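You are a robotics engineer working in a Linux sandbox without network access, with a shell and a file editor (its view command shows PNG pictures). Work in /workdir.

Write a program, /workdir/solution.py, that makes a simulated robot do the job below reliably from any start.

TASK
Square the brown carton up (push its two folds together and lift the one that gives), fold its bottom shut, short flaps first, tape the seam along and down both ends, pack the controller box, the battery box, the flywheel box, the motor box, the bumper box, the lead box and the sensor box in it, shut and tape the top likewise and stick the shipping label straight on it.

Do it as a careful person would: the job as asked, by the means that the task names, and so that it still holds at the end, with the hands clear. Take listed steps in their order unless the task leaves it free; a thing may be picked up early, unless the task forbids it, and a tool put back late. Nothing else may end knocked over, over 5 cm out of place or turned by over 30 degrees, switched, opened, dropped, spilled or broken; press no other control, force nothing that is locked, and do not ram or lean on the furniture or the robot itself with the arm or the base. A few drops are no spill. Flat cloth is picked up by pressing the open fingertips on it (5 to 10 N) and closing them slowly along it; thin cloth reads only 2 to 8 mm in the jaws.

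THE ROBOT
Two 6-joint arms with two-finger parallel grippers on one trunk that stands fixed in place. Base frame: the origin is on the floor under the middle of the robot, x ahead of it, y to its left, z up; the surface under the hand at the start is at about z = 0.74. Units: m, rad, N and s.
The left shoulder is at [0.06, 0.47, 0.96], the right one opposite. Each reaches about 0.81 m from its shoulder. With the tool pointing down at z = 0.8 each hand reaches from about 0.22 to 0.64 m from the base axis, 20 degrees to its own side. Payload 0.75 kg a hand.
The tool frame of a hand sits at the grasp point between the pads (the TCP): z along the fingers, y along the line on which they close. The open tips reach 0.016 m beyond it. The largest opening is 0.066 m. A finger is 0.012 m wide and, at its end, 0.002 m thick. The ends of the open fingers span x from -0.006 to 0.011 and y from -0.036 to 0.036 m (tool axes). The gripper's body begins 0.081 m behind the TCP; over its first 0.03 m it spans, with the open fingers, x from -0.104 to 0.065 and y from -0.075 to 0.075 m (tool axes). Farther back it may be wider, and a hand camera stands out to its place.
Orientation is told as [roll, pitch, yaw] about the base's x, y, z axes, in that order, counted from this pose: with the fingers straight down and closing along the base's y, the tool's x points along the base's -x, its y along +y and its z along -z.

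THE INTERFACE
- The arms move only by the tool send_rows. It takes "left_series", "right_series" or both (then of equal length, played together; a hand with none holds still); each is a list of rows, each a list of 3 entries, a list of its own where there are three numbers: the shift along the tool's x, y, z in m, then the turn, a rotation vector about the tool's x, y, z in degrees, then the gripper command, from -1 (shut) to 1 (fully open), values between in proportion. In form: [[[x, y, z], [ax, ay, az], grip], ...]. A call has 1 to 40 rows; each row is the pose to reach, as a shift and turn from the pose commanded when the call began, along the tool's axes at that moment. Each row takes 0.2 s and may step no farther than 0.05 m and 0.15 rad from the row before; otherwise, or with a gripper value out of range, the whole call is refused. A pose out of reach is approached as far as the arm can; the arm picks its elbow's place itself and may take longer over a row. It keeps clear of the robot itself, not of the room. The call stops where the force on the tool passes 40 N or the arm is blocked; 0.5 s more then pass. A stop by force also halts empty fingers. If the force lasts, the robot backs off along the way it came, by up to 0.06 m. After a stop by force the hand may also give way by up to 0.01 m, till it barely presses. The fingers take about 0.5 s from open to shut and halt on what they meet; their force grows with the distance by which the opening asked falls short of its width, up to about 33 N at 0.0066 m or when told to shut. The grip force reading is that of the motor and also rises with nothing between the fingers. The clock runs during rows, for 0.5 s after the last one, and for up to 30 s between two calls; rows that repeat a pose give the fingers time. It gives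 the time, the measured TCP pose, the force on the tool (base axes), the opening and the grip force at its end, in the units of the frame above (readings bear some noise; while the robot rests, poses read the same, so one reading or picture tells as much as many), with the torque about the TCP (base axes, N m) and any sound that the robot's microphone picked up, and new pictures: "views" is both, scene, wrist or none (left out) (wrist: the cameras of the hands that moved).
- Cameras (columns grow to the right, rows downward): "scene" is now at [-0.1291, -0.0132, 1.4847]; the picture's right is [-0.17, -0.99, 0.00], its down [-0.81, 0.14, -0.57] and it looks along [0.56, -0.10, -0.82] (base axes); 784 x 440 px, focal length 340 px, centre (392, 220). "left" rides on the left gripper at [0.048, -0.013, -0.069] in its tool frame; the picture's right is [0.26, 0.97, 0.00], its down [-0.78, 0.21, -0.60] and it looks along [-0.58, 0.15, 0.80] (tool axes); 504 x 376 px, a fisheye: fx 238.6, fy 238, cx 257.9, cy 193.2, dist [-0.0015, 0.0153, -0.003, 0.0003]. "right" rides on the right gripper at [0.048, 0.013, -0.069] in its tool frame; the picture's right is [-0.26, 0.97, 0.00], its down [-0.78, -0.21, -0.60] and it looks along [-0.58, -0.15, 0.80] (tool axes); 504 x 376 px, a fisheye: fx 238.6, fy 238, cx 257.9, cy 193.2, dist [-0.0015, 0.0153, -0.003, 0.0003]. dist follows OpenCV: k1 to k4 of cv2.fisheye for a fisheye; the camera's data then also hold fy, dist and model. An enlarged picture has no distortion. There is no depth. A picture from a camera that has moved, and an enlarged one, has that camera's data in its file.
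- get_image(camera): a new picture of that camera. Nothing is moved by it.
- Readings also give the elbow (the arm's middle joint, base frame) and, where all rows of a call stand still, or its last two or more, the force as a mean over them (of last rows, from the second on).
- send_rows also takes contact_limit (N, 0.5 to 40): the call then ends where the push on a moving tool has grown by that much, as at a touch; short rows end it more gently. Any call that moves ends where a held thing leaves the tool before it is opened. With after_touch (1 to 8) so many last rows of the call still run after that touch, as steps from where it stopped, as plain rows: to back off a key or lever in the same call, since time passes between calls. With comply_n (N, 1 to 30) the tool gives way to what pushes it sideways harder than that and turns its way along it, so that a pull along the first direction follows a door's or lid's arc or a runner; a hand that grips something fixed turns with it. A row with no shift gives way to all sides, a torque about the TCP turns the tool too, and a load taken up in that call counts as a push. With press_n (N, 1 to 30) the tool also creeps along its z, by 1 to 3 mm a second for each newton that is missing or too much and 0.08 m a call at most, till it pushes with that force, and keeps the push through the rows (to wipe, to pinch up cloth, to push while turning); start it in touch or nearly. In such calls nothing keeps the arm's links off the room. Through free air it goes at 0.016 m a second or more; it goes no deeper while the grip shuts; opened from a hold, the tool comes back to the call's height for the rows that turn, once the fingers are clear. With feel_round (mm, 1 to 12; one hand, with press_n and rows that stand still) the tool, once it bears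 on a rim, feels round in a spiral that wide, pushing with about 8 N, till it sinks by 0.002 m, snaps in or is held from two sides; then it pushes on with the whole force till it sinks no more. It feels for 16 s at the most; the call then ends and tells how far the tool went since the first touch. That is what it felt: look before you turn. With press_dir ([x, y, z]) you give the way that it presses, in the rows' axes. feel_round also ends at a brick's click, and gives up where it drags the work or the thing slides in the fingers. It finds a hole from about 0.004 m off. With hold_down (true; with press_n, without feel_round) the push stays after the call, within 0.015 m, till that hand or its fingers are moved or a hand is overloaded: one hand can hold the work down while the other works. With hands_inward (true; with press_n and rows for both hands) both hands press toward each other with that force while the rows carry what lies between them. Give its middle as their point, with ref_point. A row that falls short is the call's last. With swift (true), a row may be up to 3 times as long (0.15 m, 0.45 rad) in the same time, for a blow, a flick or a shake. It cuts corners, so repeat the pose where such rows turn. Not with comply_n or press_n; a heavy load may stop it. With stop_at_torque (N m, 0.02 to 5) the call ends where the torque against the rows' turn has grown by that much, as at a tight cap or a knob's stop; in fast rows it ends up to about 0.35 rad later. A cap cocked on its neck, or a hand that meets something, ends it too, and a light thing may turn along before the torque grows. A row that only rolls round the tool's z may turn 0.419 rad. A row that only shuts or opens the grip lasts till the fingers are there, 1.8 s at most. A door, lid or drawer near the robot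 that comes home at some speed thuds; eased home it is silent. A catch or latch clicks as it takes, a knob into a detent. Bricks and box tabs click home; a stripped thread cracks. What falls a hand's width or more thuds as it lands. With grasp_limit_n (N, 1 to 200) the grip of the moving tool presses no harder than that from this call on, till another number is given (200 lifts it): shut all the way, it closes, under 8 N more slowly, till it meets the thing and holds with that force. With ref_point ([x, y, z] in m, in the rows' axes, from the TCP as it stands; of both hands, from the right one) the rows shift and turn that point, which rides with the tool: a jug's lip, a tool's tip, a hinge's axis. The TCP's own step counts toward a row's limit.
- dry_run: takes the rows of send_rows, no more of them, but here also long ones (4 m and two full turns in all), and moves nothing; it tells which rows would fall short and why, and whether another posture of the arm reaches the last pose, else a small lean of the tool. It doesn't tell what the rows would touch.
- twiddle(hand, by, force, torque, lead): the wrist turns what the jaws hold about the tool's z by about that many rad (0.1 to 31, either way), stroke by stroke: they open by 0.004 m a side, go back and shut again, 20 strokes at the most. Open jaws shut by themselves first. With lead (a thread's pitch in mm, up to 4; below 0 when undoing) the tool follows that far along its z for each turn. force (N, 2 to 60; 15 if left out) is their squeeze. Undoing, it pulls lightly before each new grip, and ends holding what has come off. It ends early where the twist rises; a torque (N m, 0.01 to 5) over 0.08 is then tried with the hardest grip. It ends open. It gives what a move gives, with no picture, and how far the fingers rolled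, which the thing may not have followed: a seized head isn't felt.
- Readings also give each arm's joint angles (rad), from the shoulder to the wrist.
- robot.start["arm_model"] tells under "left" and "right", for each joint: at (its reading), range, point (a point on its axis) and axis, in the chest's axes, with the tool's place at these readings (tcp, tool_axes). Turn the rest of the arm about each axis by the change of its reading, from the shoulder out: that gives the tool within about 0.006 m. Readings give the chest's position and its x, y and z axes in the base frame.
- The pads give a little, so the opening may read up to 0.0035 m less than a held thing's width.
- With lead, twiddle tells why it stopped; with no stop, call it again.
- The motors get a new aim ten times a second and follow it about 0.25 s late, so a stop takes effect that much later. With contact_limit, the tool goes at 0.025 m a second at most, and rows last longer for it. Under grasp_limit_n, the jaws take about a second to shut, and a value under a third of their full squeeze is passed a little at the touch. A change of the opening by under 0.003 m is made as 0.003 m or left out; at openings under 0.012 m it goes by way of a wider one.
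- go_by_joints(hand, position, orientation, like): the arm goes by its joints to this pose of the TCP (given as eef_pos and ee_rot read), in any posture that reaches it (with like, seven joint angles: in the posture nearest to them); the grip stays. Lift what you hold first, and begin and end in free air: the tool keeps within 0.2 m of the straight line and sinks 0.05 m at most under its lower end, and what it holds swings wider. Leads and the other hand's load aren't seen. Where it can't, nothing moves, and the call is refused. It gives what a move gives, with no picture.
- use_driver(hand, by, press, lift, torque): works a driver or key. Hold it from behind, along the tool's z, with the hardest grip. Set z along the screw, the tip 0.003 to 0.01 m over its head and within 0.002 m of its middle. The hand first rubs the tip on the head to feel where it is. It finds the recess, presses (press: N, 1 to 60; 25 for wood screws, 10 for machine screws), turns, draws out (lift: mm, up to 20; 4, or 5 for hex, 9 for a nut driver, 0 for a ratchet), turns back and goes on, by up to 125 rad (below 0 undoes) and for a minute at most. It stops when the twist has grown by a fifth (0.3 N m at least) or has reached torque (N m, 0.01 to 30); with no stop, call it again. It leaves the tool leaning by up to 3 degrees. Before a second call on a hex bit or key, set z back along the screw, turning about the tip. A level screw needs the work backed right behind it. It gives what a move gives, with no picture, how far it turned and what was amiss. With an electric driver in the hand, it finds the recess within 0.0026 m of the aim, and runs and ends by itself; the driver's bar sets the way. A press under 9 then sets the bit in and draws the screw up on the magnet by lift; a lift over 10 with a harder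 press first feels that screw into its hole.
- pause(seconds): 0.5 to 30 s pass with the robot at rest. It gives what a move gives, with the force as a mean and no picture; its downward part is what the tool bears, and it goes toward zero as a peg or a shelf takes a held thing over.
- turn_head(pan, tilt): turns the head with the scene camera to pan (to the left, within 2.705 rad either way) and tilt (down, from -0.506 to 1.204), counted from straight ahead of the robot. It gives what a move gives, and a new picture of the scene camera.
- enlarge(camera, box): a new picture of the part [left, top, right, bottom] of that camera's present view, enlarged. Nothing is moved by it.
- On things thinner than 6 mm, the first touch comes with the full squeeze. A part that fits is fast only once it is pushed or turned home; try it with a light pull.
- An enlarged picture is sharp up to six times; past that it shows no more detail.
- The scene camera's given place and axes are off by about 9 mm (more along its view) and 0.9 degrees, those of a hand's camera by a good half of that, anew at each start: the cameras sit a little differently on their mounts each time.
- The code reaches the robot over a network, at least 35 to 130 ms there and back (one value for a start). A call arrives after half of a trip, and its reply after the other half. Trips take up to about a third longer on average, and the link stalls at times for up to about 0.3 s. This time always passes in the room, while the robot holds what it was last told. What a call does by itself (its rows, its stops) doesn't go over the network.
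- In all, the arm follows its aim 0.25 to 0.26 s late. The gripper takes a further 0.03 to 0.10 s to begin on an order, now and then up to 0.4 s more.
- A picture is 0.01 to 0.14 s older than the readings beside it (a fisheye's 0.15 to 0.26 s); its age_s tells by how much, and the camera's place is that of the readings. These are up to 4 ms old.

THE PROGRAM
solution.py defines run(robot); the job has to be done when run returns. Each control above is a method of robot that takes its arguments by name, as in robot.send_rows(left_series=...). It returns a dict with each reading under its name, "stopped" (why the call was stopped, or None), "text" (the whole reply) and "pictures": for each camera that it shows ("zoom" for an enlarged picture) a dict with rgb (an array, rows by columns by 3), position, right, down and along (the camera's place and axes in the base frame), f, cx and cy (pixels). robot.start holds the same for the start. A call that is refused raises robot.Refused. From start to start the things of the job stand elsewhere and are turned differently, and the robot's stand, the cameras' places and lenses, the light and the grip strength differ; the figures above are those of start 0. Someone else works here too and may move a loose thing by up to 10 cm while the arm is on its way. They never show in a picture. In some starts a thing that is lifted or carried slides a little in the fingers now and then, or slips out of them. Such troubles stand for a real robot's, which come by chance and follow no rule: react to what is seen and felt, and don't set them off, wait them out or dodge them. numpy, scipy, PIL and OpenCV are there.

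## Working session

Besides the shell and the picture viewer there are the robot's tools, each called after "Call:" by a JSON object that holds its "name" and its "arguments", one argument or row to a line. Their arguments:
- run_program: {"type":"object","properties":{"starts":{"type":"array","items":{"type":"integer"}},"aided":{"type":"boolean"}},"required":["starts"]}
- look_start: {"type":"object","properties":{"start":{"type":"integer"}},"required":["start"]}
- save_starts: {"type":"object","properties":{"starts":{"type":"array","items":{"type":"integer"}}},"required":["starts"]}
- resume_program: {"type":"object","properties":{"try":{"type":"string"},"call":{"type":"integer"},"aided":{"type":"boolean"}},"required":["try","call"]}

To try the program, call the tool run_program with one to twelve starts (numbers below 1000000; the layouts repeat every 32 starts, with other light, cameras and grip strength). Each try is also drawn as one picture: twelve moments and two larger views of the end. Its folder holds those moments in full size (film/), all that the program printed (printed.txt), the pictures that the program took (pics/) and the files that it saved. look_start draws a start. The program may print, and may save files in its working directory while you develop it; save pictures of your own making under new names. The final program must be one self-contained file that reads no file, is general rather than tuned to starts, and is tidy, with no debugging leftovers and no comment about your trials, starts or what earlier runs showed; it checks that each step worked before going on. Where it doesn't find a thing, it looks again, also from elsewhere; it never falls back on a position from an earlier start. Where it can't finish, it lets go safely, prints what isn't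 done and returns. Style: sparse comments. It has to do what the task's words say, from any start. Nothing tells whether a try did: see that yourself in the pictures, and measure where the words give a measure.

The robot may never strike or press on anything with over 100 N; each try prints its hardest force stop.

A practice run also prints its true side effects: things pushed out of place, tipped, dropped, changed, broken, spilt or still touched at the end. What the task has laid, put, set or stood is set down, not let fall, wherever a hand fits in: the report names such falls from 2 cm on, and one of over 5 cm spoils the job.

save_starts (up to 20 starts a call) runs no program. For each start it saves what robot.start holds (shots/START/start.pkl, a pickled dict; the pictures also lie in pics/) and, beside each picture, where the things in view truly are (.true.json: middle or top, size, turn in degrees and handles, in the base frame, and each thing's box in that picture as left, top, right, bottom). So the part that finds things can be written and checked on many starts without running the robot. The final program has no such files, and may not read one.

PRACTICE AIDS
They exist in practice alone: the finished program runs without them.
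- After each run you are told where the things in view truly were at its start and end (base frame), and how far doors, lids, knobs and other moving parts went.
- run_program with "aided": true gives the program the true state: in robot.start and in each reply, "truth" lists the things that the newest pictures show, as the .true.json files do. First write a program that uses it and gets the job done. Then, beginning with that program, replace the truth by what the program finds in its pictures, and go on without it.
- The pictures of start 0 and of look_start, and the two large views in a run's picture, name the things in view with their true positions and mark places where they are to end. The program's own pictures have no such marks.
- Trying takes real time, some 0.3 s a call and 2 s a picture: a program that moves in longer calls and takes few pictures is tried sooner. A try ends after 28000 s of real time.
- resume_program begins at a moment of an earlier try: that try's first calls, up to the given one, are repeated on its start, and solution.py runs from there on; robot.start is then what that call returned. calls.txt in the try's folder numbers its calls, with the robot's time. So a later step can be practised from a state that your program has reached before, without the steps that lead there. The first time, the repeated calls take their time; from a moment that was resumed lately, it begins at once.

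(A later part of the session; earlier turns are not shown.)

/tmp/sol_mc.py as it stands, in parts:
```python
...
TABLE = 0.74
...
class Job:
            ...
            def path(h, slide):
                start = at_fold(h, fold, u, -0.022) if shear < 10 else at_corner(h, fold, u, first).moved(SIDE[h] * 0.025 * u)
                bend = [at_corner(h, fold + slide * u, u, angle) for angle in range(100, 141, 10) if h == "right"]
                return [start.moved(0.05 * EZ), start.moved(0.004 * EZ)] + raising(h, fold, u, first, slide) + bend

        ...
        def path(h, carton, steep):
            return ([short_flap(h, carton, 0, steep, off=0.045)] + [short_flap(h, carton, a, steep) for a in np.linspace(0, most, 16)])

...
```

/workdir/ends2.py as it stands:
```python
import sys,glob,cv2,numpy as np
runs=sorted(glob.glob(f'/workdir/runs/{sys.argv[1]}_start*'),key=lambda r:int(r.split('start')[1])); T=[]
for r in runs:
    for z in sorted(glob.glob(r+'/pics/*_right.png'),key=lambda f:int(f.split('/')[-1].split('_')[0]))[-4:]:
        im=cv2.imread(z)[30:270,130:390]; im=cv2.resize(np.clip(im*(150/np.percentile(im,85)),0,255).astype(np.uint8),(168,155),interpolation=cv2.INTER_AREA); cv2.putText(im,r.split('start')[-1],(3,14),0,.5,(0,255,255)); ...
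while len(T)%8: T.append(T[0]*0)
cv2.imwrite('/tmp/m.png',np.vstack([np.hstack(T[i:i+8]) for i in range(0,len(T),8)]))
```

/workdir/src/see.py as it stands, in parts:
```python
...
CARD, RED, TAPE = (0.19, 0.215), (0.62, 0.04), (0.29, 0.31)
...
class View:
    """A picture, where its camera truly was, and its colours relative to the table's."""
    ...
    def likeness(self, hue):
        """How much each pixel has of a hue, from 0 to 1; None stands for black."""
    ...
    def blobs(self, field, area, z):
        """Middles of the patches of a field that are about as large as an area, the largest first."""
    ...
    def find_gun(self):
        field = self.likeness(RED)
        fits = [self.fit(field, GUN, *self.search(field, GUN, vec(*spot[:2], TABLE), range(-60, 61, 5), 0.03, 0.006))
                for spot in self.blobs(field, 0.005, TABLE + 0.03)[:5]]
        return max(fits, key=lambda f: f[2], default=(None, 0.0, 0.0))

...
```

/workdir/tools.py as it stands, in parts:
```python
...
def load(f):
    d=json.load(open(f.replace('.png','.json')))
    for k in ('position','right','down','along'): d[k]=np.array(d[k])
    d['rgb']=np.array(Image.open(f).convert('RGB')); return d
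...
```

Call:
{"name": "run_program", "arguments": {
  "starts": [89,90,91,92,93,96,97,98,99,100]
}}

```text
start 89: the program ran to its end; ended at 2066 s after 1033 calls; force stops 0; side effects: none; picture: runs/145_start89/film.png
truly, at the start (base frame, m): brown carton middle [0.467, -0.005, 0.742], turned -90.0 degrees; controller box middle [0.411, 0.373, 0.752], turned 168.0 degrees; brown carton inside top [0.422, -0.005, 0.828], turned -90.0 degrees; battery box middle [0.361, 0.228, 0.756], turned 16.0 degrees; flywheel box middle [0.703, 0.179, 0.75], turned -179.0 degrees; motor box middle [0.448, 0.202, 0.759], turned -4.0 degrees; bumper box middle [0.67, 0.309, 0.754], turned 30.0 degrees; lead box middle [0.611, 0.164, 0.753], turned -140.0 degrees; sensor box middle [0.533, 0.296, 0.751], turned -47.0 degrees; shipping label middle [0.717, -0.29, 0.815], turned -90.0 degrees; brown carton front bottom flap middle [0.373, -0.005, 0.742], turned to 0.0 degrees (shut 90.0, open 0.0); brown carton left bottom flap middle [0.377, 0.03, 0.749], turned to 0.0 degrees (shut 90.0, open 0.0); brown carton back bottom flap middle [0.373, -0.175, 0.752], turned to 0.0 degrees (shut 90.0, open 0.0); brown carton left wall middle [0.467, 0.03, 0.749], turned to 2.0 degrees (shut 90.0, open 0.0); brown carton back wall middle [0.467, -0.175, 0.752], turned to 178.0 degrees (shut 90.0, open 0.0); brown carton left top flap middle [0.557, 0.03, 0.749], turned to 0.0 degrees (shut 90.0, open 0.0)
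truly, at the end (base frame, m): brown carton middle [0.486, 0.006, 0.792], turned -64.0 degrees; controller box middle [0.373, 0.039, 0.759], turned 115.0 degrees; brown carton inside top [0.408, -0.031, 0.748], turned -64.0 degrees; battery box middle [0.375, 0.036, 0.787], turned -64.0 degrees; flywheel box middle [0.409, -0.033, 0.753], turned -154.0 degrees; motor box middle [0.408, -0.033, 0.782], turned -154.0 degrees; bumper box middle [0.44, -0.096, 0.761], turned -65.0 degrees; lead box middle [0.447, -0.096, 0.788], turned 117.0 degrees; sensor box middle [0.409, -0.035, 0.812], turned 25.0 degrees; shipping label middle [0.441, -0.008, 0.845], turned 25.0 degrees; red tape gun middle [0.484, -0.403, 0.769], turned 6.0 degrees
truly, parts that move: brown carton front bottom flap turns from 90 (shut) to 0 (open) degrees: 0 at the start, -0.2 to 90.4 on the way, 90 at the end; brown carton left bottom flap turns from 90 (shut) to 0 (open) degrees: 0 at the start, -0.5 to 150.5 on the way, 89.7 at the end; brown carton back bottom flap turns from 90 (shut) to 0 (open) degrees: 0 at the start, -0.2 to 90.3 on the way, 90 at the end; brown carton left wall turns from 90 (shut) to 0 (open) degrees: 2 at the start, 2 to 94.3 on the way, 92 at the end; brown carton back wall turns from 90 (shut) to 0 (open) degrees: 178 at the start, 45 to 178 on the way, 88.1 at the end; brown carton left top flap turns from 90 (shut) to 0 (open) degrees: 0 at the start, -1 to 103.6 on the way, 89.9 at the end; brown carton right bottom flap turns from 90 (shut) to 0 (open) degrees: -0 at the start, -0.3 to 153.7 on the way, 89.7 at the end; brown carton front top flap turns from 90 (shut) to 0 (open) degrees: 0 at the start, -0.5 to 90.3 on the way, 90.1 at the end
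The carton is packed, taped and labelled.

start 90: the program ran to its end; ended at 2397 s after 1255 calls; force stops 0; side effects: none; picture: runs/145_start90/film.png
truly, at the start (base frame, m): brown carton middle [0.354, 0.021, 0.742], turned -85.0 degrees; controller box middle [0.487, 0.222, 0.752], turned -86.0 degrees; brown carton inside top [0.31, 0.017, 0.828], turned -85.0 degrees; battery box middle [0.536, 0.445, 0.756], turned 109.0 degrees; flywheel box middle [0.588, -0.041, 0.75], turned -57.0 degrees; motor box middle [0.334, 0.335, 0.759], turned 46.0 degrees; bumper box middle [0.353, 0.248, 0.754], turned -108.0 degrees; lead box middle [0.587, 0.11, 0.753], turned 27.0 degrees; sensor box middle [0.611, 0.297, 0.751], turned -77.0 degrees; shipping label middle [0.73, -0.216, 0.815], turned -94.0 degrees; brown carton back wall middle [0.368, -0.149, 0.752], turned to 178.0 degrees (shut 90.0, open 0.0); brown carton left wall middle [0.351, 0.056, 0.749], turned to 2.0 degrees (shut 90.0, open 0.0); brown carton back bottom flap middle [0.274, -0.156, 0.752], turned to 0.0 degrees (shut 90.0, open 0.0); brown carton front bottom flap middle [0.261, 0.013, 0.742], turned to 0.0 degrees (shut 90.0, open 0.0); brown carton left bottom flap middle [0.262, 0.048, 0.749], turned to 0.0 degrees (shut 90.0, open 0.0); brown carton back top flap middle [0.461, -0.141, 0.752], turned to 0.0 degrees (shut 90.0, open 0.0)
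truly, at the end (base frame, m): brown carton middle [0.45, 0.005, 0.792], turned -64.0 degrees; controller box middle [0.34, 0.031, 0.759], turned 116.0 degrees; brown carton inside top [0.372, -0.033, 0.748], turned -64.0 degrees; battery box middle [0.339, 0.033, 0.787], turned -64.0 degrees; flywheel box middle [0.373, -0.036, 0.753], turned 26.0 degrees; motor box middle [0.371, -0.034, 0.782], turned -153.0 degrees; bumper box middle [0.403, -0.097, 0.761], turned -63.0 degrees; lead box middle [0.403, -0.1, 0.788], turned 116.0 degrees; sensor box middle [0.372, -0.034, 0.812], turned 26.0 degrees; shipping label middle [0.404, -0.009, 0.845], turned 26.0 degrees; red tape gun middle [0.488, -0.337, 0.769], turned 20.0 degrees
truly, parts that move: brown carton back wall turns from 90 (shut) to 0 (open) degrees: 178 at the start, 45 to 178 on the way, 88.2 at the end; brown carton left wall turns from 90 (shut) to 0 (open) degrees: 2 at the start, 2 to 135 on the way, 91.8 at the end; brown carton back bottom flap turns from 90 (shut) to 0 (open) degrees: 0 at the start, 0 to 90.4 on the way, 90 at the end; brown carton front bottom flap turns from 90 (shut) to 0 (open) degrees: 0 at the start, -0.2 to 90.4 on the way, 90 at the end; brown carton left bottom flap turns from 90 (shut) to 0 (open) degrees: 0 at the start, -0.1 to 153.5 on the way, 89.7 at the end; brown carton back top flap turns from 90 (shut) to 0 (open) degrees: 0 at the start, -0.8 to 90.3 on the way, 89.9 at the end; brown carton front top flap turns from 90 (shut) to 0 (open) degrees: 0 at the start, -0.3 to 90.3 on the way, 90.2 at the end; brown carton left top flap turns from 90 (shut) to 0 (open) degrees: 0 at the start, -0.9 to 107.4 on the way, 89.9 at the end
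Trouble: the tape gun cannot be taken up.
The carton is packed, taped and labelled.

start 91: the program ran to its end; ended at 2087 s after 1072 calls; force stops 0; side effects: none; picture: runs/145_start91/film.png
truly, at the start (base frame, m): brown carton middle [0.355, -0.084, 0.742], turned -77.0 degrees; controller box middle [0.325, 0.167, 0.752], turned 179.0 degrees; brown carton inside top [0.312, -0.094, 0.828], turned -77.0 degrees; battery box middle [0.429, 0.226, 0.756], turned 13.0 degrees; flywheel box middle [0.571, 0.002, 0.75], turned -104.0 degrees; motor box middle [0.373, 0.308, 0.759], turned 87.0 degrees; bumper box middle [0.541, 0.116, 0.754], turned -10.0 degrees; lead box middle [0.585, -0.143, 0.753], turned 87.0 degrees; sensor box middle [0.561, 0.243, 0.751], turned 36.0 degrees; shipping label middle [0.666, -0.418, 0.815], turned -70.0 degrees; brown carton left wall middle [0.347, -0.049, 0.749], turned to 2.0 degrees (shut 90.0, open 0.0); brown carton left top flap middle [0.435, -0.029, 0.749], turned to 0.0 degrees (shut 90.0, open 0.0); brown carton back wall middle [0.394, -0.249, 0.752], turned to 178.0 degrees (shut 90.0, open 0.0); brown carton back bottom flap middle [0.303, -0.27, 0.752], turned to 0.0 degrees (shut 90.0, open 0.0); brown carton left bottom flap middle [0.26, -0.07, 0.749], turned to 0.0 degrees (shut 90.0, open 0.0); brown carton front top flap middle [0.447, -0.062, 0.742], turned to 0.0 degrees (shut 90.0, open 0.0)
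truly, at the end (base frame, m): brown carton middle [0.456, 0.005, 0.792], turned -63.0 degrees; controller box middle [0.341, 0.035, 0.759], turned 117.0 degrees; brown carton inside top [0.379, -0.035, 0.748], turned -63.0 degrees; battery box middle [0.343, 0.033, 0.787], turned 116.0 degrees; flywheel box middle [0.38, -0.04, 0.753], turned 26.0 degrees; motor box middle [0.378, -0.035, 0.782], turned 117.0 degrees; bumper box middle [0.412, -0.101, 0.761], turned 117.0 degrees; lead box middle [0.415, -0.106, 0.788], turned 118.0 degrees; sensor box middle [0.378, -0.035, 0.812], turned -152.0 degrees; shipping label middle [0.414, -0.012, 0.845], turned 27.0 degrees; red tape gun middle [0.406, -0.466, 0.769], turned 4.0 degrees
truly, parts that move: brown carton left wall turns from 90 (shut) to 0 (open) degrees: 2 at the start, 2 to 93.3 on the way, 91.5 at the end; brown carton left top flap turns from 90 (shut) to 0 (open) degrees: 0 at the start, -0.9 to 104 on the way, 89.9 at the end; brown carton back wall turns from 90 (shut) to 0 (open) degrees: 178 at the start, 45 to 178 on the way, 88.5 at the end; brown carton back bottom flap turns from 90 (shut) to 0 (open) degrees: 0 at the start, 0 to 90.4 on the way, 90 at the end; brown carton left bottom flap turns from 90 (shut) to 0 (open) degrees: 0 at the start, -0.6 to 153.6 on the way, 89.7 at the end; brown carton front top flap turns from 90 (shut) to 0 (open) degrees: 0 at the start, -1 to 90.3 on the way, 90.2 at the end; brown carton back top flap turns from 90 (shut) to 0 (open) degrees: 0 at the start, 0 to 90.3 on the way, 89.9 at the end; brown carton front bottom flap turns from 90 (shut) to 0 (open) degrees: 0 at the start, 0 to 90.4 on the way, 90 at the end
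The carton is packed, taped and labelled.

start 92: the program ran to its end; ended at 2186 s after 1078 calls; force stops 0; side effects: none; picture: runs/145_start92/film.png
truly, at the start (base frame, m): brown carton middle [0.369, -0.042, 0.742], turned -84.0 degrees; controller box middle [0.64, 0.081, 0.752], turned -69.0 degrees; brown carton inside top [0.325, -0.046, 0.828], turned -84.0 degrees; battery box middle [0.514, 0.128, 0.756], turned 137.0 degrees; flywheel box middle [0.413, 0.227, 0.75], turned 33.0 degrees; motor box middle [0.465, 0.354, 0.759], turned -173.0 degrees; bumper box middle [0.569, 0.286, 0.754], turned 107.0 degrees; lead box middle [0.586, -0.096, 0.753], turned -88.0 degrees; sensor box middle [0.299, 0.215, 0.751], turned -72.0 degrees; shipping label middle [0.705, -0.376, 0.815], turned -85.0 degrees; brown carton left wall middle [0.366, -0.007, 0.749], turned to 2.0 degrees (shut 90.0, open 0.0); brown carton left top flap middle [0.455, 0.003, 0.749], turned to 0.0 degrees (shut 90.0, open 0.0); brown carton left bottom flap middle [0.276, -0.017, 0.749], turned to 0.0 degrees (shut 90.0, open 0.0); brown carton front bottom flap middle [0.276, -0.052, 0.742], turned to 0.0 degrees (shut 90.0, open 0.0); brown carton back bottom flap middle [0.295, -0.221, 0.752], turned to 0.0 degrees (shut 90.0, open 0.0); brown carton front top flap middle [0.463, -0.031, 0.742], turned to 0.0 degrees (shut 90.0, open 0.0)
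truly, at the end (base frame, m): brown carton middle [0.458, 0.003, 0.792], turned -64.0 degrees; controller box middle [0.344, 0.033, 0.759], turned 116.0 degrees; brown carton inside top [0.38, -0.036, 0.748], turned -64.0 degrees; battery box middle [0.343, 0.031, 0.787], turned -63.0 degrees; flywheel box middle [0.379, -0.038, 0.753], turned 117.0 degrees; motor box middle [0.379, -0.037, 0.782], turned -64.0 degrees; bumper box middle [0.41, -0.102, 0.761], turned 117.0 degrees; lead box middle [0.411, -0.106, 0.788], turned 117.0 degrees; sensor box middle [0.379, -0.035, 0.812], turned 26.0 degrees; shipping label middle [0.415, -0.014, 0.845], turned 26.0 degrees; red tape gun middle [0.446, -0.435, 0.769], turned 13.0 degrees
truly, parts that move: brown carton left wall turns from 90 (shut) to 0 (open) degrees: 2 at the start, 2 to 95.5 on the way, 91.9 at the end; brown carton left top flap turns from 90 (shut) to 0 (open) degrees: 0 at the start, -1.2 to 108.8 on the way, 89.9 at the end; brown carton left bottom flap turns from 90 (shut) to 0 (open) degrees: 0 at the start, -2.6 to 153.6 on the way, 89.7 at the end; brown carton front bottom flap turns from 90 (shut) to 0 (open) degrees: 0 at the start, 0 to 90.4 on the way, 90 at the end; brown carton back bottom flap turns from 90 (shut) to 0 (open) degrees: 0 at the start, -0.9 to 90.4 on the way, 90 at the end; brown carton front top flap turns from 90 (shut) to 0 (open) degrees: 0 at the start, -0.5 to 90.3 on the way, 90.2 at the end; brown carton back wall turns from 90 (shut) to 0 (open) degrees: 178 at the start, 45 to 178 on the way, 88.1 at the end; brown carton back top flap turns from 90 (shut) to 0 (open) degrees: 0 at the start, -1 to 90.3 on the way, 89.9 at the end
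The carton is packed, taped and labelled.

start 93: the program ran to its end; ended at 1906 s after 950 calls; force stops 0; side effects: none; picture: runs/145_start93/film.png
truly, at the start (base frame, m): brown carton middle [0.39, 0.072, 0.742], turned -91.0 degrees; controller box middle [0.445, 0.28, 0.752], turned 17.0 degrees; brown carton inside top [0.346, 0.072, 0.828], turned -91.0 degrees; battery box middle [0.325, 0.366, 0.756], turned 116.0 degrees; flywheel box middle [0.602, 0.137, 0.75], turned 10.0 degrees; motor box middle [0.284, 0.25, 0.759], turned -170.0 degrees; bumper box middle [0.635, 0.327, 0.754], turned 57.0 degrees; lead box middle [0.578, -0.069, 0.753], turned -67.0 degrees; sensor box middle [0.449, 0.404, 0.751], turned 156.0 degrees; shipping label middle [0.708, -0.23, 0.815], turned -106.0 degrees; brown carton back bottom flap middle [0.293, -0.097, 0.752], turned to 0.0 degrees (shut 90.0, open 0.0); brown carton left wall middle [0.391, 0.107, 0.749], turned to 2.0 degrees (shut 90.0, open 0.0); brown carton back wall middle [0.387, -0.098, 0.752], turned to 178.0 degrees (shut 90.0, open 0.0); brown carton front bottom flap middle [0.296, 0.073, 0.742], turned to 0.0 degrees (shut 90.0, open 0.0); brown carton left bottom flap middle [0.301, 0.108, 0.749], turned to 0.0 degrees (shut 90.0, open 0.0); brown carton left top flap middle [0.481, 0.105, 0.749], turned to 0.0 degrees (shut 90.0, open 0.0)
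truly, at the end (base frame, m): brown carton middle [0.454, -0.001, 0.792], turned -64.0 degrees; controller box middle [0.343, 0.025, 0.759], turned 116.0 degrees; brown carton inside top [0.375, -0.038, 0.748], turned -64.0 degrees; battery box middle [0.342, 0.028, 0.787], turned -63.0 degrees; flywheel box middle [0.377, -0.042, 0.753], turned 26.0 degrees; motor box middle [0.376, -0.039, 0.782], turned 116.0 degrees; bumper box middle [0.408, -0.104, 0.761], turned -65.0 degrees; lead box middle [0.41, -0.106, 0.788], turned -63.0 degrees; sensor box middle [0.38, -0.042, 0.812], turned -154.0 degrees; shipping label middle [0.41, -0.018, 0.845], turned 25.0 degrees; red tape gun middle [0.472, -0.387, 0.769], turned 18.0 degrees
truly, parts that move: brown carton back bottom flap turns from 90 (shut) to 0 (open) degrees: 0 at the start, -0.1 to 90.4 on the way, 90 at the end; brown carton left wall turns from 90 (shut) to 0 (open) degrees: 2 at the start, 2 to 135 on the way, 91.2 at the end; brown carton back wall turns from 90 (shut) to 0 (open) degrees: 178 at the start, 45 to 178 on the way, 88.8 at the end; brown carton front bottom flap turns from 90 (shut) to 0 (open) degrees: 0 at the start, -0.1 to 90.4 on the way, 90 at the end; brown carton left bottom flap turns from 90 (shut) to 0 (open) degrees: 0 at the start, -1.5 to 153.8 on the way, 89.7 at the end; brown carton left top flap turns from 90 (shut) to 0 (open) degrees: 0 at the start, -1 to 104.9 on the way, 90 at the end; brown carton back top flap turns from 90 (shut) to 0 (open) degrees: 0 at the start, 0 to 90.3 on the way, 89.9 at the end; brown carton front top flap turns from 90 (shut) to 0 (open) degrees: 0 at the start, -1.4 to 90.3 on the way, 90.2 at the end
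The carton is packed, taped and labelled.

start 96: the program ran to its end; ended at 2040 s after 1023 calls; force stops 0; side effects: none; picture: runs/145_start96/film.png
truly, at the start (base frame, m): controller box middle [0.504, 0.351, 0.752], turned -90.0 degrees; brown carton inside top [0.357, -0.026, 0.828], turned -94.0 degrees; battery box middle [0.346, 0.275, 0.756], turned 169.0 degrees; flywheel box middle [0.573, -0.086, 0.75], turned 89.0 degrees; motor box middle [0.469, 0.225, 0.759], turned -131.0 degrees; bumper box middle [0.613, 0.326, 0.754], turned -10.0 degrees; lead box middle [0.589, -0.2, 0.753], turned 131.0 degrees; sensor box middle [0.63, 0.07, 0.751], turned 156.0 degrees; shipping label middle [0.682, -0.331, 0.815], turned -88.0 degrees; brown carton back wall middle [0.388, -0.199, 0.752], turned to 178.0 degrees (shut 90.0, open 0.0); brown carton back bottom flap middle [0.295, -0.191, 0.752], turned to 0.0 degrees (shut 90.0, open 0.0); brown carton back top flap middle [0.482, -0.206, 0.752], turned to 0.0 degrees (shut 90.0, open 0.0); brown carton front bottom flap middle [0.308, -0.022, 0.742], turned to 0.0 degrees (shut 90.0, open 0.0); brown carton left wall middle [0.404, 0.006, 0.749], turned to 2.0 degrees (shut 90.0, open 0.0); brown carton front top flap middle [0.495, -0.037, 0.742], turned to 0.0 degrees (shut 90.0, open 0.0); brown carton left bottom flap middle [0.315, 0.013, 0.749], turned to 0.0 degrees (shut 90.0, open 0.0)
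truly, at the end (base frame, m): brown carton middle [0.447, 0.005, 0.792], turned -64.0 degrees; controller box middle [0.331, 0.039, 0.759], turned 118.0 degrees; brown carton inside top [0.369, -0.033, 0.748], turned -64.0 degrees; battery box middle [0.335, 0.031, 0.787], turned 117.0 degrees; flywheel box middle [0.366, -0.037, 0.753], turned 116.0 degrees; motor box middle [0.368, -0.038, 0.782], turned -63.0 degrees; bumper box middle [0.4, -0.1, 0.761], turned -63.0 degrees; lead box middle [0.4, -0.102, 0.788], turned -64.0 degrees; sensor box middle [0.366, -0.034, 0.812], turned 26.0 degrees; shipping label middle [0.399, -0.014, 0.845], turned 27.0 degrees; red tape gun middle [0.464, -0.431, 0.769], turned -12.0 degrees
truly, parts that move: brown carton back wall turns from 90 (shut) to 0 (open) degrees: 178 at the start, 45 to 178 on the way, 88 at the end; brown carton back bottom flap turns from 90 (shut) to 0 (open) degrees: 0 at the start, -0.7 to 90.4 on the way, 90 at the end; brown carton back top flap turns from 90 (shut) to 0 (open) degrees: 0 at the start, -0.7 to 90.3 on the way, 90 at the end; brown carton front bottom flap turns from 90 (shut) to 0 (open) degrees: 0 at the start, 0 to 90.4 on the way, 90 at the end; brown carton left wall turns from 90 (shut) to 0 (open) degrees: 2 at the start, 2 to 93.5 on the way, 92 at the end; brown carton front top flap turns from 90 (shut) to 0 (open) degrees: 0 at the start, -0.3 to 90.3 on the way, 90.2 at the end; brown carton left bottom flap turns from 90 (shut) to 0 (open) degrees: 0 at the start, -0.7 to 153.2 on the way, 89.7 at the end; brown carton right bottom flap turns from 90 (shut) to 0 (open) degrees: -0 at the start, -1 to 154.1 on the way, 89.7 at the end
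The carton is packed, taped and labelled.

start 97: the program ran to its end; ended at 2226 s after 1117 calls; force stops 0; side effects: none; picture: runs/145_start97/film.png
truly, at the start (base frame, m): controller box middle [0.465, 0.075, 0.752], turned -106.0 degrees; brown carton inside top [0.372, -0.105, 0.828], turned -90.0 degrees; battery box middle [0.331, 0.24, 0.756], turned 174.0 degrees; flywheel box middle [0.632, -0.171, 0.75], turned 14.0 degrees; motor box middle [0.287, 0.041, 0.759], turned -163.0 degrees; bumper box middle [0.338, 0.142, 0.754], turned -97.0 degrees; lead box middle [0.565, 0.105, 0.753], turned 107.0 degrees; sensor box middle [0.627, 0.19, 0.751], turned 164.0 degrees; shipping label middle [0.673, -0.392, 0.815], turned -104.0 degrees; brown carton front bottom flap middle [0.323, -0.105, 0.742], turned to 0.0 degrees (shut 90.0, open 0.0); brown carton left bottom flap middle [0.327, -0.07, 0.749], turned to 0.0 degrees (shut 90.0, open 0.0); brown carton back bottom flap middle [0.323, -0.275, 0.752], turned to 0.0 degrees (shut 90.0, open 0.0); brown carton left wall middle [0.417, -0.07, 0.749], turned to 2.0 degrees (shut 90.0, open 0.0); brown carton back wall middle [0.417, -0.275, 0.752], turned to 178.0 degrees (shut 90.0, open 0.0); brown carton left top flap middle [0.507, -0.07, 0.749], turned to 0.0 degrees (shut 90.0, open 0.0); brown carton front top flap middle [0.511, -0.105, 0.742], turned to 0.0 degrees (shut 90.0, open 0.0)
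truly, at the end (base frame, m): brown carton middle [0.454, 0.007, 0.792], turned -64.0 degrees; controller box middle [0.343, 0.034, 0.759], turned 116.0 degrees; brown carton inside top [0.376, -0.031, 0.748], turned -64.0 degrees; battery box middle [0.341, 0.037, 0.787], turned -64.0 degrees; flywheel box middle [0.377, -0.035, 0.755], turned 26.0 degrees; motor box middle [0.372, -0.028, 0.784], turned -154.0 degrees; bumper box middle [0.408, -0.097, 0.761], turned -64.0 degrees; lead box middle [0.409, -0.097, 0.788], turned 115.0 degrees; sensor box middle [0.374, -0.026, 0.814], turned -153.0 degrees; shipping label middle [0.408, -0.011, 0.845], turned 26.0 degrees; red tape gun middle [0.45, -0.475, 0.769], turned 4.0 degrees
truly, parts that move: brown carton front bottom flap turns from 90 (shut) to 0 (open) degrees: 0 at the start, -0.2 to 90.4 on the way, 90 at the end; brown carton left bottom flap turns from 90 (shut) to 0 (open) degrees: 0 at the start, -1.9 to 148.2 on the way, 89.7 at the end; brown carton back bottom flap turns from 90 (shut) to 0 (open) degrees: 0 at the start, -0.3 to 90.3 on the way, 90 at the end; brown carton left wall turns from 90 (shut) to 0 (open) degrees: 2 at the start, 2 to 95.4 on the way, 91.9 at the end; brown carton back wall turns from 90 (shut) to 0 (open) degrees: 178 at the start, 45 to 178 on the way, 88.1 at the end; brown carton left top flap turns from 90 (shut) to 0 (open) degrees: 0 at the start, -0.9 to 100.3 on the way, 89.9 at the end; brown carton front top flap turns from 90 (shut) to 0 (open) degrees: 0 at the start, -1.2 to 90.3 on the way, 90.2 at the end; brown carton right bottom flap turns from 90 (shut) to 0 (open) degrees: -0 at the start, -2.1 to 154.3 on the way, 89.7 at the end
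The carton is packed, taped and labelled.

start 98: the program ran to its end; ended at 2081 s after 1053 calls; force stops 0; side effects: none; picture: runs/145_start98/film.png
truly, at the start (base frame, m): brown carton middle [0.376, -0.067, 0.742], turned -92.0 degrees; controller box middle [0.386, 0.13, 0.752], turned 84.0 degrees; brown carton inside top [0.331, -0.066, 0.828], turned -92.0 degrees; battery box middle [0.32, 0.267, 0.756], turned 79.0 degrees; flywheel box middle [0.592, 0.249, 0.75], turned 153.0 degrees; motor box middle [0.303, 0.11, 0.759], turned -119.0 degrees; bumper box middle [0.469, 0.324, 0.754], turned 142.0 degrees; lead box middle [0.539, 0.07, 0.753], turned 148.0 degrees; sensor box middle [0.465, 0.179, 0.751], turned 143.0 degrees; shipping label middle [0.675, -0.375, 0.815], turned -58.0 degrees; brown carton left bottom flap middle [0.287, -0.03, 0.749], turned to 0.0 degrees (shut 90.0, open 0.0); brown carton front bottom flap middle [0.282, -0.065, 0.742], turned to 0.0 degrees (shut 90.0, open 0.0); brown carton left wall middle [0.377, -0.032, 0.749], turned to 2.0 degrees (shut 90.0, open 0.0); brown carton back bottom flap middle [0.277, -0.234, 0.752], turned to 0.0 degrees (shut 90.0, open 0.0); brown carton back wall middle [0.371, -0.237, 0.752], turned to 178.0 degrees (shut 90.0, open 0.0); brown carton left top flap middle [0.467, -0.035, 0.749], turned to 0.0 degrees (shut 90.0, open 0.0)
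truly, at the end (base frame, m): brown carton middle [0.452, 0.002, 0.792], turned -64.0 degrees; controller box middle [0.337, 0.034, 0.759], turned -65.0 degrees; brown carton inside top [0.374, -0.035, 0.748], turned -64.0 degrees; battery box middle [0.342, 0.031, 0.787], turned -67.0 degrees; flywheel box middle [0.371, -0.034, 0.753], turned -65.0 degrees; motor box middle [0.366, -0.038, 0.782], turned 115.0 degrees; bumper box middle [0.402, -0.1, 0.761], turned -63.0 degrees; lead box middle [0.402, -0.105, 0.788], turned 115.0 degrees; sensor box middle [0.373, -0.04, 0.812], turned -154.0 degrees; shipping label middle [0.407, -0.015, 0.845], turned 25.0 degrees; red tape gun middle [0.433, -0.437, 0.769], turned 10.0 degrees
truly, parts that move: brown carton left bottom flap turns from 90 (shut) to 0 (open) degrees: 0 at the start, -1.5 to 154.2 on the way, 89.7 at the end; brown carton front bottom flap turns from 90 (shut) to 0 (open) degrees: 0 at the start, 0 to 90.4 on the way, 90 at the end; brown carton left wall turns from 90 (shut) to 0 (open) degrees: 2 at the start, 2 to 129.7 on the way, 91.7 at the end; brown carton back bottom flap turns from 90 (shut) to 0 (open) degrees: 0 at the start, -0.8 to 90.4 on the way, 90 at the end; brown carton back wall turns from 90 (shut) to 0 (open) degrees: 178 at the start, 45 to 178 on the way, 88.3 at the end; brown carton left top flap turns from 90 (shut) to 0 (open) degrees: 0 at the start, -1.6 to 105.7 on the way, 89.9 at the end; brown carton right bottom flap turns from 90 (shut) to 0 (open) degrees: -0 at the start, -0.5 to 154.4 on the way, 89.7 at the end; brown carton front top flap turns from 90 (shut) to 0 (open) degrees: 0 at the start, 0 to 90.3 on the way, 90.2 at the end
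The carton is packed, taped and labelled.

start 99: the program ran to its end; ended at 1861 s after 921 calls; force stops 0; side effects: none; picture: runs/145_start99/film.png
truly, at the start (base frame, m): brown carton middle [0.489, -0.05, 0.742], turned -92.0 degrees; controller box middle [0.505, 0.13, 0.752], turned -101.0 degrees; brown carton inside top [0.444, -0.049, 0.828], turned -92.0 degrees; battery box middle [0.381, 0.266, 0.756], turned 0.0 degrees; flywheel box middle [0.304, 0.369, 0.75], turned 136.0 degrees; motor box middle [0.312, 0.184, 0.759], turned 14.0 degrees; bumper box middle [0.422, 0.351, 0.754], turned 41.0 degrees; lead box middle [0.595, 0.228, 0.753], turned -96.0 degrees; sensor box middle [0.404, 0.164, 0.751], turned 42.0 degrees; shipping label middle [0.669, -0.286, 0.815], turned -66.0 degrees; brown carton back bottom flap middle [0.39, -0.217, 0.752], turned to 0.0 degrees (shut 90.0, open 0.0); brown carton front bottom flap middle [0.395, -0.047, 0.742], turned to 0.0 degrees (shut 90.0, open 0.0); brown carton left bottom flap middle [0.4, -0.012, 0.749], turned to 0.0 degrees (shut 90.0, open 0.0); brown carton back wall middle [0.484, -0.22, 0.752], turned to 178.0 degrees (shut 90.0, open 0.0); brown carton left wall middle [0.49, -0.015, 0.749], turned to 2.0 degrees (shut 90.0, open 0.0); brown carton back top flap middle [0.578, -0.222, 0.752], turned to 0.0 degrees (shut 90.0, open 0.0)
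truly, at the end (base frame, m): brown carton middle [0.448, 0.005, 0.792], turned -64.0 degrees; controller box middle [0.338, 0.031, 0.759], turned 115.0 degrees; brown carton inside top [0.37, -0.033, 0.748], turned -64.0 degrees; battery box middle [0.337, 0.031, 0.787], turned 117.0 degrees; flywheel box middle [0.37, -0.035, 0.753], turned -154.0 degrees; motor box middle [0.369, -0.034, 0.782], turned 116.0 degrees; bumper box middle [0.4, -0.1, 0.761], turned 116.0 degrees; lead box middle [0.403, -0.102, 0.788], turned -62.0 degrees; sensor box middle [0.372, -0.039, 0.812], turned -154.0 degrees; shipping label middle [0.405, -0.012, 0.845], turned 26.0 degrees; red tape gun middle [0.433, -0.409, 0.769], turned 0.0 degrees
truly, parts that move: brown carton back bottom flap turns from 90 (shut) to 0 (open) degrees: 0 at the start, -0.3 to 90.3 on the way, 90 at the end; brown carton front bottom flap turns from 90 (shut) to 0 (open) degrees: 0 at the start, 0 to 90.4 on the way, 90 at the end; brown carton left bottom flap turns from 90 (shut) to 0 (open) degrees: 0 at the start, -0.9 to 150 on the way, 89.7 at the end; brown carton back wall turns from 90 (shut) to 0 (open) degrees: 178 at the start, 45 to 178 on the way, 88.4 at the end; brown carton left wall turns from 90 (shut) to 0 (open) degrees: 2 at the start, 2 to 93.8 on the way, 91.6 at the end; brown carton back top flap turns from 90 (shut) to 0 (open) degrees: 0 at the start, -0.3 to 90.3 on the way, 90 at the end; brown carton right bottom flap turns from 90 (shut) to 0 (open) degrees: -0 at the start, -1.3 to 154.3 on the way, 89.7 at the end; brown carton left top flap turns from 90 (shut) to 0 (open) degrees: 0 at the start, -0.6 to 102.8 on the way, 89.9 at the end
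The carton is packed, taped and labelled.

start 100: the program ran to its end; ended at 2238 s after 1140 calls; force stops 0; side effects: none; picture: runs/145_start100/film.png
truly, at the start (base frame, m): brown carton middle [0.397, -0.094, 0.742], turned -99.0 degrees; controller box middle [0.467, 0.358, 0.752], turned -38.0 degrees; brown carton inside top [0.353, -0.086, 0.828], turned -99.0 degrees; battery box middle [0.438, 0.12, 0.756], turned 152.0 degrees; flywheel box middle [0.603, -0.038, 0.75], turned 142.0 degrees; motor box middle [0.294, 0.127, 0.759], turned -130.0 degrees; bumper box middle [0.623, 0.191, 0.754], turned -89.0 degrees; lead box middle [0.578, 0.109, 0.753], turned -19.0 degrees; sensor box middle [0.404, 0.208, 0.751], turned -10.0 degrees; shipping label middle [0.696, -0.303, 0.815], turned -105.0 degrees; brown carton left bottom flap middle [0.314, -0.045, 0.749], turned to 0.0 degrees (shut 90.0, open 0.0); brown carton front bottom flap middle [0.305, -0.079, 0.742], turned to 0.0 degrees (shut 90.0, open 0.0); brown carton left wall middle [0.403, -0.059, 0.749], turned to 2.0 degrees (shut 90.0, open 0.0); brown carton back bottom flap middle [0.278, -0.246, 0.752], turned to 0.0 degrees (shut 90.0, open 0.0); brown carton back wall middle [0.37, -0.261, 0.752], turned to 178.0 degrees (shut 90.0, open 0.0); brown carton left top flap middle [0.492, -0.073, 0.749], turned to 0.0 degrees (shut 90.0, open 0.0)
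truly, at the end (base frame, m): brown carton middle [0.449, 0.004, 0.792], turned -64.0 degrees; controller box middle [0.341, 0.036, 0.759], turned -64.0 degrees; brown carton inside top [0.371, -0.033, 0.748], turned -64.0 degrees; battery box middle [0.336, 0.035, 0.787], turned -66.0 degrees; flywheel box middle [0.37, -0.033, 0.753], turned 25.0 degrees; motor box middle [0.371, -0.038, 0.782], turned 23.0 degrees; bumper box middle [0.4, -0.096, 0.761], turned 117.0 degrees; lead box middle [0.4, -0.1, 0.788], turned -64.0 degrees; sensor box middle [0.371, -0.035, 0.812], turned 26.0 degrees; shipping label middle [0.404, -0.015, 0.845], turned 25.0 degrees; red tape gun middle [0.454, -0.484, 0.769], turned 11.0 degrees
truly, parts that move: brown carton left bottom flap turns from 90 (shut) to 0 (open) degrees: 0 at the start, 0 to 151.5 on the way, 89.7 at the end; brown carton front bottom flap turns from 90 (shut) to 0 (open) degrees: 0 at the start, -0.2 to 90.4 on the way, 90 at the end; brown carton left wall turns from 90 (shut) to 0 (open) degrees: 2 at the start, 2 to 94.4 on the way, 92 at the end; brown carton back bottom flap turns from 90 (shut) to 0 (open) degrees: 0 at the start, -1.4 to 90.3 on the way, 90 at the end; brown carton back wall turns from 90 (shut) to 0 (open) degrees: 178 at the start, 45 to 178 on the way, 88.1 at the end; brown carton left top flap turns from 90 (shut) to 0 (open) degrees: 0 at the start, -0.2 to 106 on the way, 89.9 at the end; brown carton back top flap turns from 90 (shut) to 0 (open) degrees: 0 at the start, -0.1 to 90.3 on the way, 90 at the end; brown carton right bottom flap turns from 90 (shut) to 0 (open) degrees: -0 at the start, -2.5 to 154.2 on the way, 89.7 at the end
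The carton is packed, taped and labelled.
```

```bash
cd /workdir && cp solution.py old/final_0745.py && cat ends.py | head -20 | cut -c1-200; python3 ends.py 145 && cp /tmp/m.png /tmp/m1.png; python3 ends2.py 145
```

```text
import sys,glob,cv2,numpy as np,re
runs=sorted(glob.glob(f'/workdir/runs/{sys.argv[1]}_start*'),key=lambda r:int(r.split('start')[1])); T=[]
for r in runs:
    z=sorted(glob.glob(r+'/pics/*_zoom.png'),key=lambda f:int(f.split('/')[-1].split('_')[0]))[-1]
    im=cv2.imread(z); h,w=im.shape[:2]; im=cv2.resize(im[:, w//8:-w//8],(330,246)); cv2.putText(im,r.split('_')[-1],(3,14),0,.5,(0,255,255)); T.append(im)
while len(T)%4: T.append(T[0]*0)
cv2.imwrite('/tmp/m.png',np.vstack([np.hstack(T[i:i+4]) for i in range(0,len(T),4)]))
```

View /tmp/m1.png

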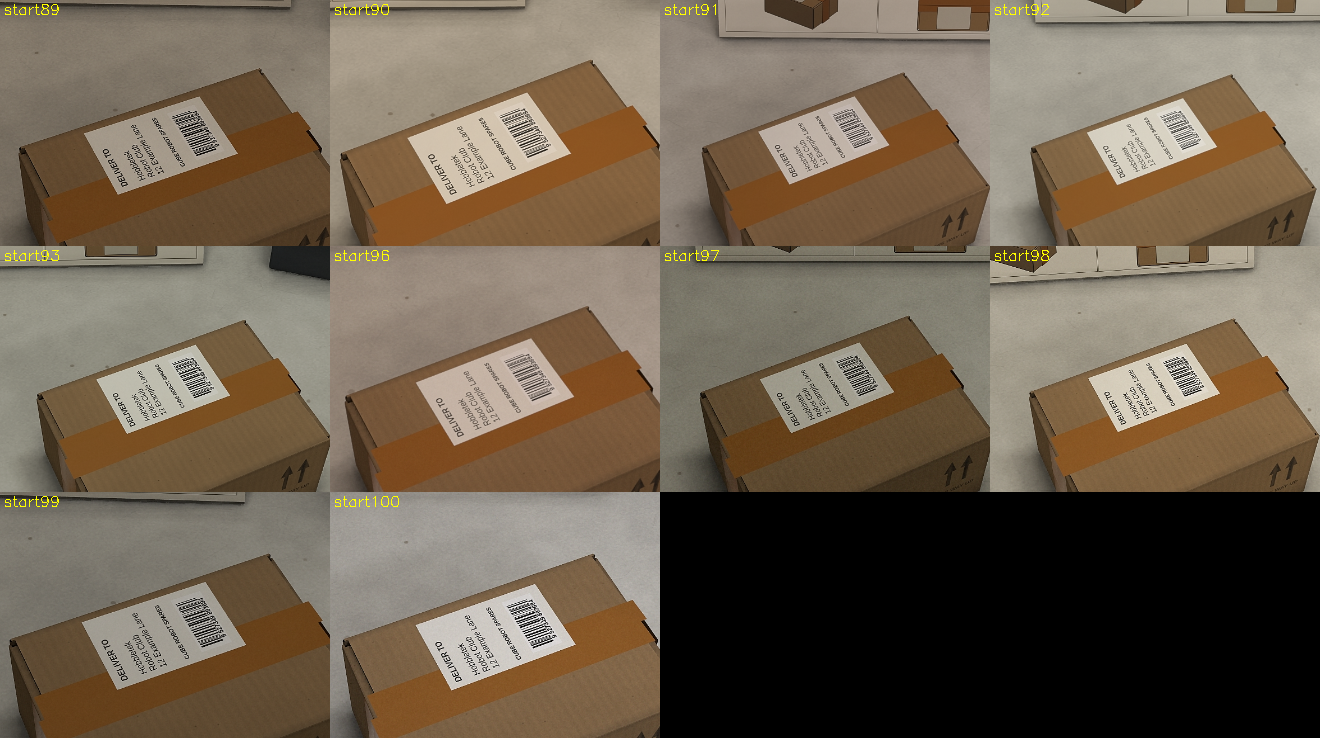

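View /tmp/m.png

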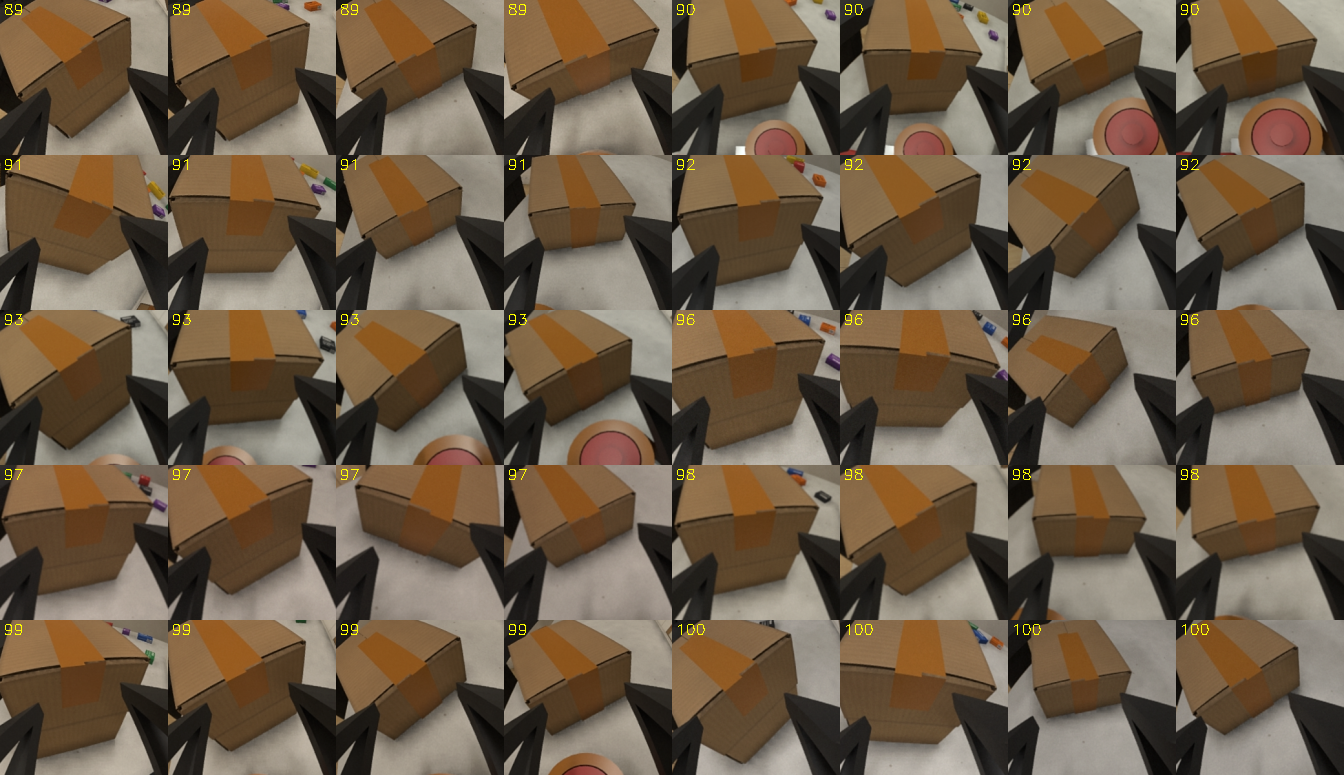

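```bash
cd /workdir && sed -n '/    def look_for_gun/,/    def rate_stroke/p;/    def holds_gun/,/    def right_gun/p' src/job2.py | grep -v "#D"; ls runs/145_start90/pics/*_right.png | sed 's/.*\///; s/_right.png//' | tr '\n' ' '
```

```text
    def look_for_gun(self, centre, yaw):
        return self.note_gun(self.eyes.scene(on_table(centre + 0.08 * heading(yaw), 0, (0.5, 0.5, 0.06)).corners()))

    def see_gun(self):
        """Looks at the lying tape gun; True if it is where it was."""
        was = self.gun
        if not (was and self.look_for_gun(*was)):
            self.search_table(self.note_gun, "tape gun")
            return False
        return norm(self.gun[0] - was[0]) < 0.008 and abs(self.gun[1] - was[1]) < 5

    def rate_stroke(self, carton, slant):
    def holds_gun(self):
        return 0.017 < self.rig.width("right") < 0.032

    def gun_ways(self, centre, yaw, *ignore):
        """Ways down to the gun's place, if possible with the wrist bent as it is for taping."""
        ways = (self.rig.ranked("right", lambda raised: gun_path(centre, yaw, raised), [(0,), (10,), (20,), (30,)],
                                lambda raised: 0.002 * raised, ("handle", "roll", "table", "left", *ignore), [wrist]) for wrist in (1, 0))
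        return next(filter(None, ways), [])

    def take_gun(self):
        rig = self.rig
        for _ in range(6):
            self.see_gun()
            ways = self.gun_ways(*self.gun)
            if not ways:
                break
            (raised,), q = ways[0]
            rig.enter({"right": q}, 0.056)
            centre, yaw = self.gun
            if not self.see_gun():
                continue
            start, above, _, grasp, lifted = gun_path(centre, yaw, raised)
            rig.move(right=above)
            rig.settle("right")
            if rig.move(right=grasp, shift=0.008):
                rig.grip(3, right=SHUT)
            if self.holds_gun():
                if not (self.gun_out or self.gun_home and norm(centre - self.gun_home[0]) < 0.025):
                    self.gun_home = centre, yaw
                self.gun_out, self.gun_width = True, rig.width("right")
                rig.arm["right"].carry(*GUN_LOAD)
                rig.move(right=lifted.moved(gap=SHUT), shift=0.012)
                if self.holds_gun():
                    del self.things["handle"], self.things["roll"]
                    return
                self.recover_gun()
            else:
                rig.move(right=[grasp, start])
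        raise Failed("the tape gun cannot be taken up")

    def recover_gun(self):
        """Finds the gun where it has fallen, and gets it on its proper side and within reach."""
        rig = self.rig
        rig.arm["right"].carry()
        rig.grip(2, right=OPEN)
        for _ in range(5):
            rig.rest("right")
            if not self.note_fallen_gun(self.eyes.scene(cuboid((0.25, 0.72), (-0.7, -0.1), (TABLE, TABLE + 0.22)))):
                self.search_table(self.note_fallen_gun, "tape gun")
            if self.gun_rest == GUN_RESTS[0] and abs(self.gun[1]) < 50 and self.gun_ways(*self.gun):
                return
            self.right_gun()
        raise Failed("the tape gun cannot be brought back")

    def right_gun(self):
000 048 051 054 057 060 068 073 075 1140 1237 123 367 386 399 418 432 450 464 483 496 515 528 547 641 772 
```

```bash
cd /workdir && python3 - <<'E' | xargs python3 mont.py /tmp/m.png 5 256
import glob,os
fs=sorted(glob.glob('runs/145_start90/pics/*.png'),key=lambda f:int(os.path.basename(f).split('_')[0]))
print(' '.join([f for f in fs if 335<=int(os.path.basename(f).split('_')[0])<=402][:15]))
E
sed -n '/^def gun_path/,/^$/p' src/paths.py
```

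```text
def gun_path(centre, yaw, raised):
    """Down to the lying gun and up again; with the nose raised over the table, the wrist stays bent."""
    axes = rot_z(rad(yaw))
    return [Pose(centre + (0.029 + up) * EZ + axes @ GUN_GRIP, axes @ rot_y(-rad(raised) * up / 0.12) @ GUN_TOOL, 0.056)
            for up in (0.12, 0.045, 0.02, 0, 0.12)]
```

View /tmp/m.png

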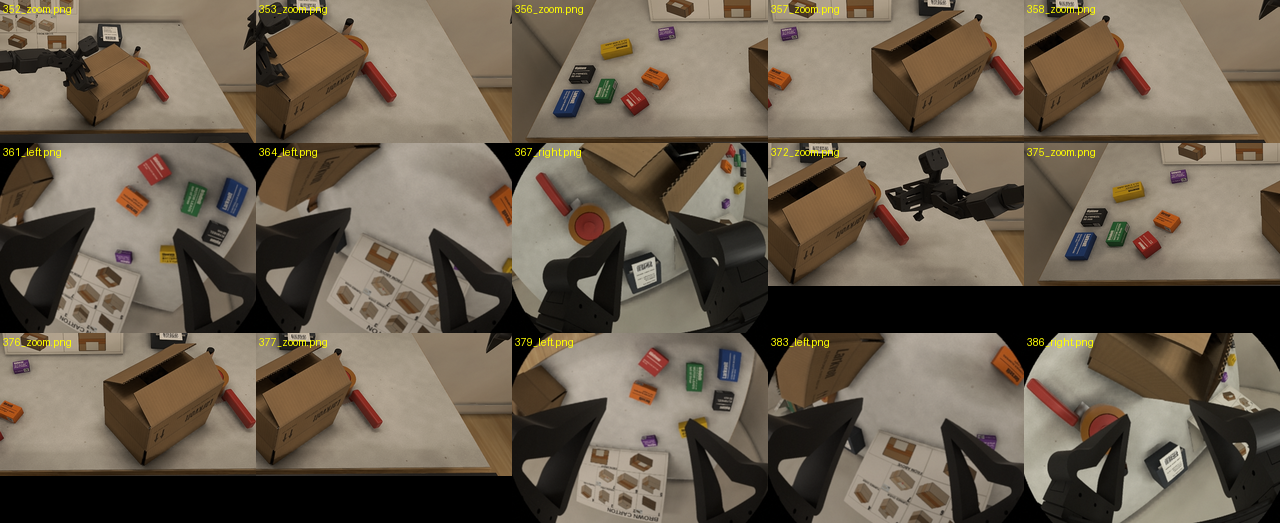

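```bash
cd /workdir && sed -n '/    def find_box/,/    def has_swung/p' src/see.py | grep -v "#D" | head -32; grep -n "^GUN = " -A3 src/*.py | cut -c1-200; grep -h "gun share" runs/13[2-7]_*/log.txt | awk '{printf "%.1f\n",$3}' | sort | uniq -c | tr '\n' ' '; cat > /tmp/a.py <<'E'
from off import *
w=View(load('runs/145_start90/pics/358_zoom.png')).white
for n in (353,358,372,377):
    v=View(load(f'runs/145_start90/pics/{n}_zoom.png')); c,y,s=v.find_gun(); print(n,c,y,s, len(v.blobs(v.likeness(RED),0.005,TABLE+.03)))
E
python3 /tmp/a.py
```

```text
    def find_box(self, name, near=None, floor=TABLE, cover=()):
        """The box as a Block, on whichever face it lies, and how well it fits. With no place to go by, it must be in full view."""
        size, field, best = BOXES[name][0], self.box_field(name), (None, 0.0)
        spots = [near] if near is not None else [
            spot for spot in self.blobs(field, size[0] * size[1], floor + 0.015)
            if all(block.distance(np.linspace(spot, self.position, 100)).min() > 0 for block in cover)]
        for order in ((0, 1, 2), (0, 2, 1), (1, 2, 0)):
            x, y, z = (size[k] for k in order)
            shape = [CORNERS * (x, y, z) / 2]
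            for spot in spots[:6]:
                spot = vec(*spot[:2], floor + z / 2)
                centre, yaw, share = self.fit(field, shape, *self.search(field, shape, spot, range(0, 180, 12), 0.024, 0.004))
                inside = self.read(field, centre + cuboid(*[np.linspace(-0.45, 0.45, 6)] * 3) * (x, y, z) @ rot_z(rad(yaw)).T)
                filled = (inside if near is None else np.nan_to_num(inside)).mean() > 0.4
                if filled and share > best[1] + 0.1 * (best[0] is not None and best[0].size[2] != z):
                    best = Block(centre, yaw, (x, y, z)), share
            if best[1] > 0.8:
                break
        return best

    def has_swung(self, name, hand, corners):
src/see.py:40:GUN = [cuboid((-0.063, 0.065), (-0.011, 0.011), (0.014, 0.044)), disc(0.125, 0.023, 0.037, (0.055,))]
src/see.py-41-GUN_RESTS = (0, 0, 0.029), (90, 8, 0.02), (180, 4, 0.022), (270, 20, 0.032), (270, -48, 0.168)
src/see.py-42-FEEDER = [cuboid((-0.06, 0.06), (-0.034, 0.075), (0, 0.072))]
src/see.py-43-LABEL = [cuboid((-0.038, 0.038), (-0.057, 0.057), (0.075,))]
    304 1.0 353 [ 0.409 -0.383  0.74 ] 19.93074293795542 0.44313146067183534 1
358 [ 0.409 -0.384  0.74 ] 20.632874279590066 0.4217391181184051 1
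372 [ 0.409 -0.384  0.74 ] 20.481709230057866 0.42466008220783413 1
377 [ 0.409 -0.383  0.74 ] 20.493754897874815 0.42289382659400876 1
```

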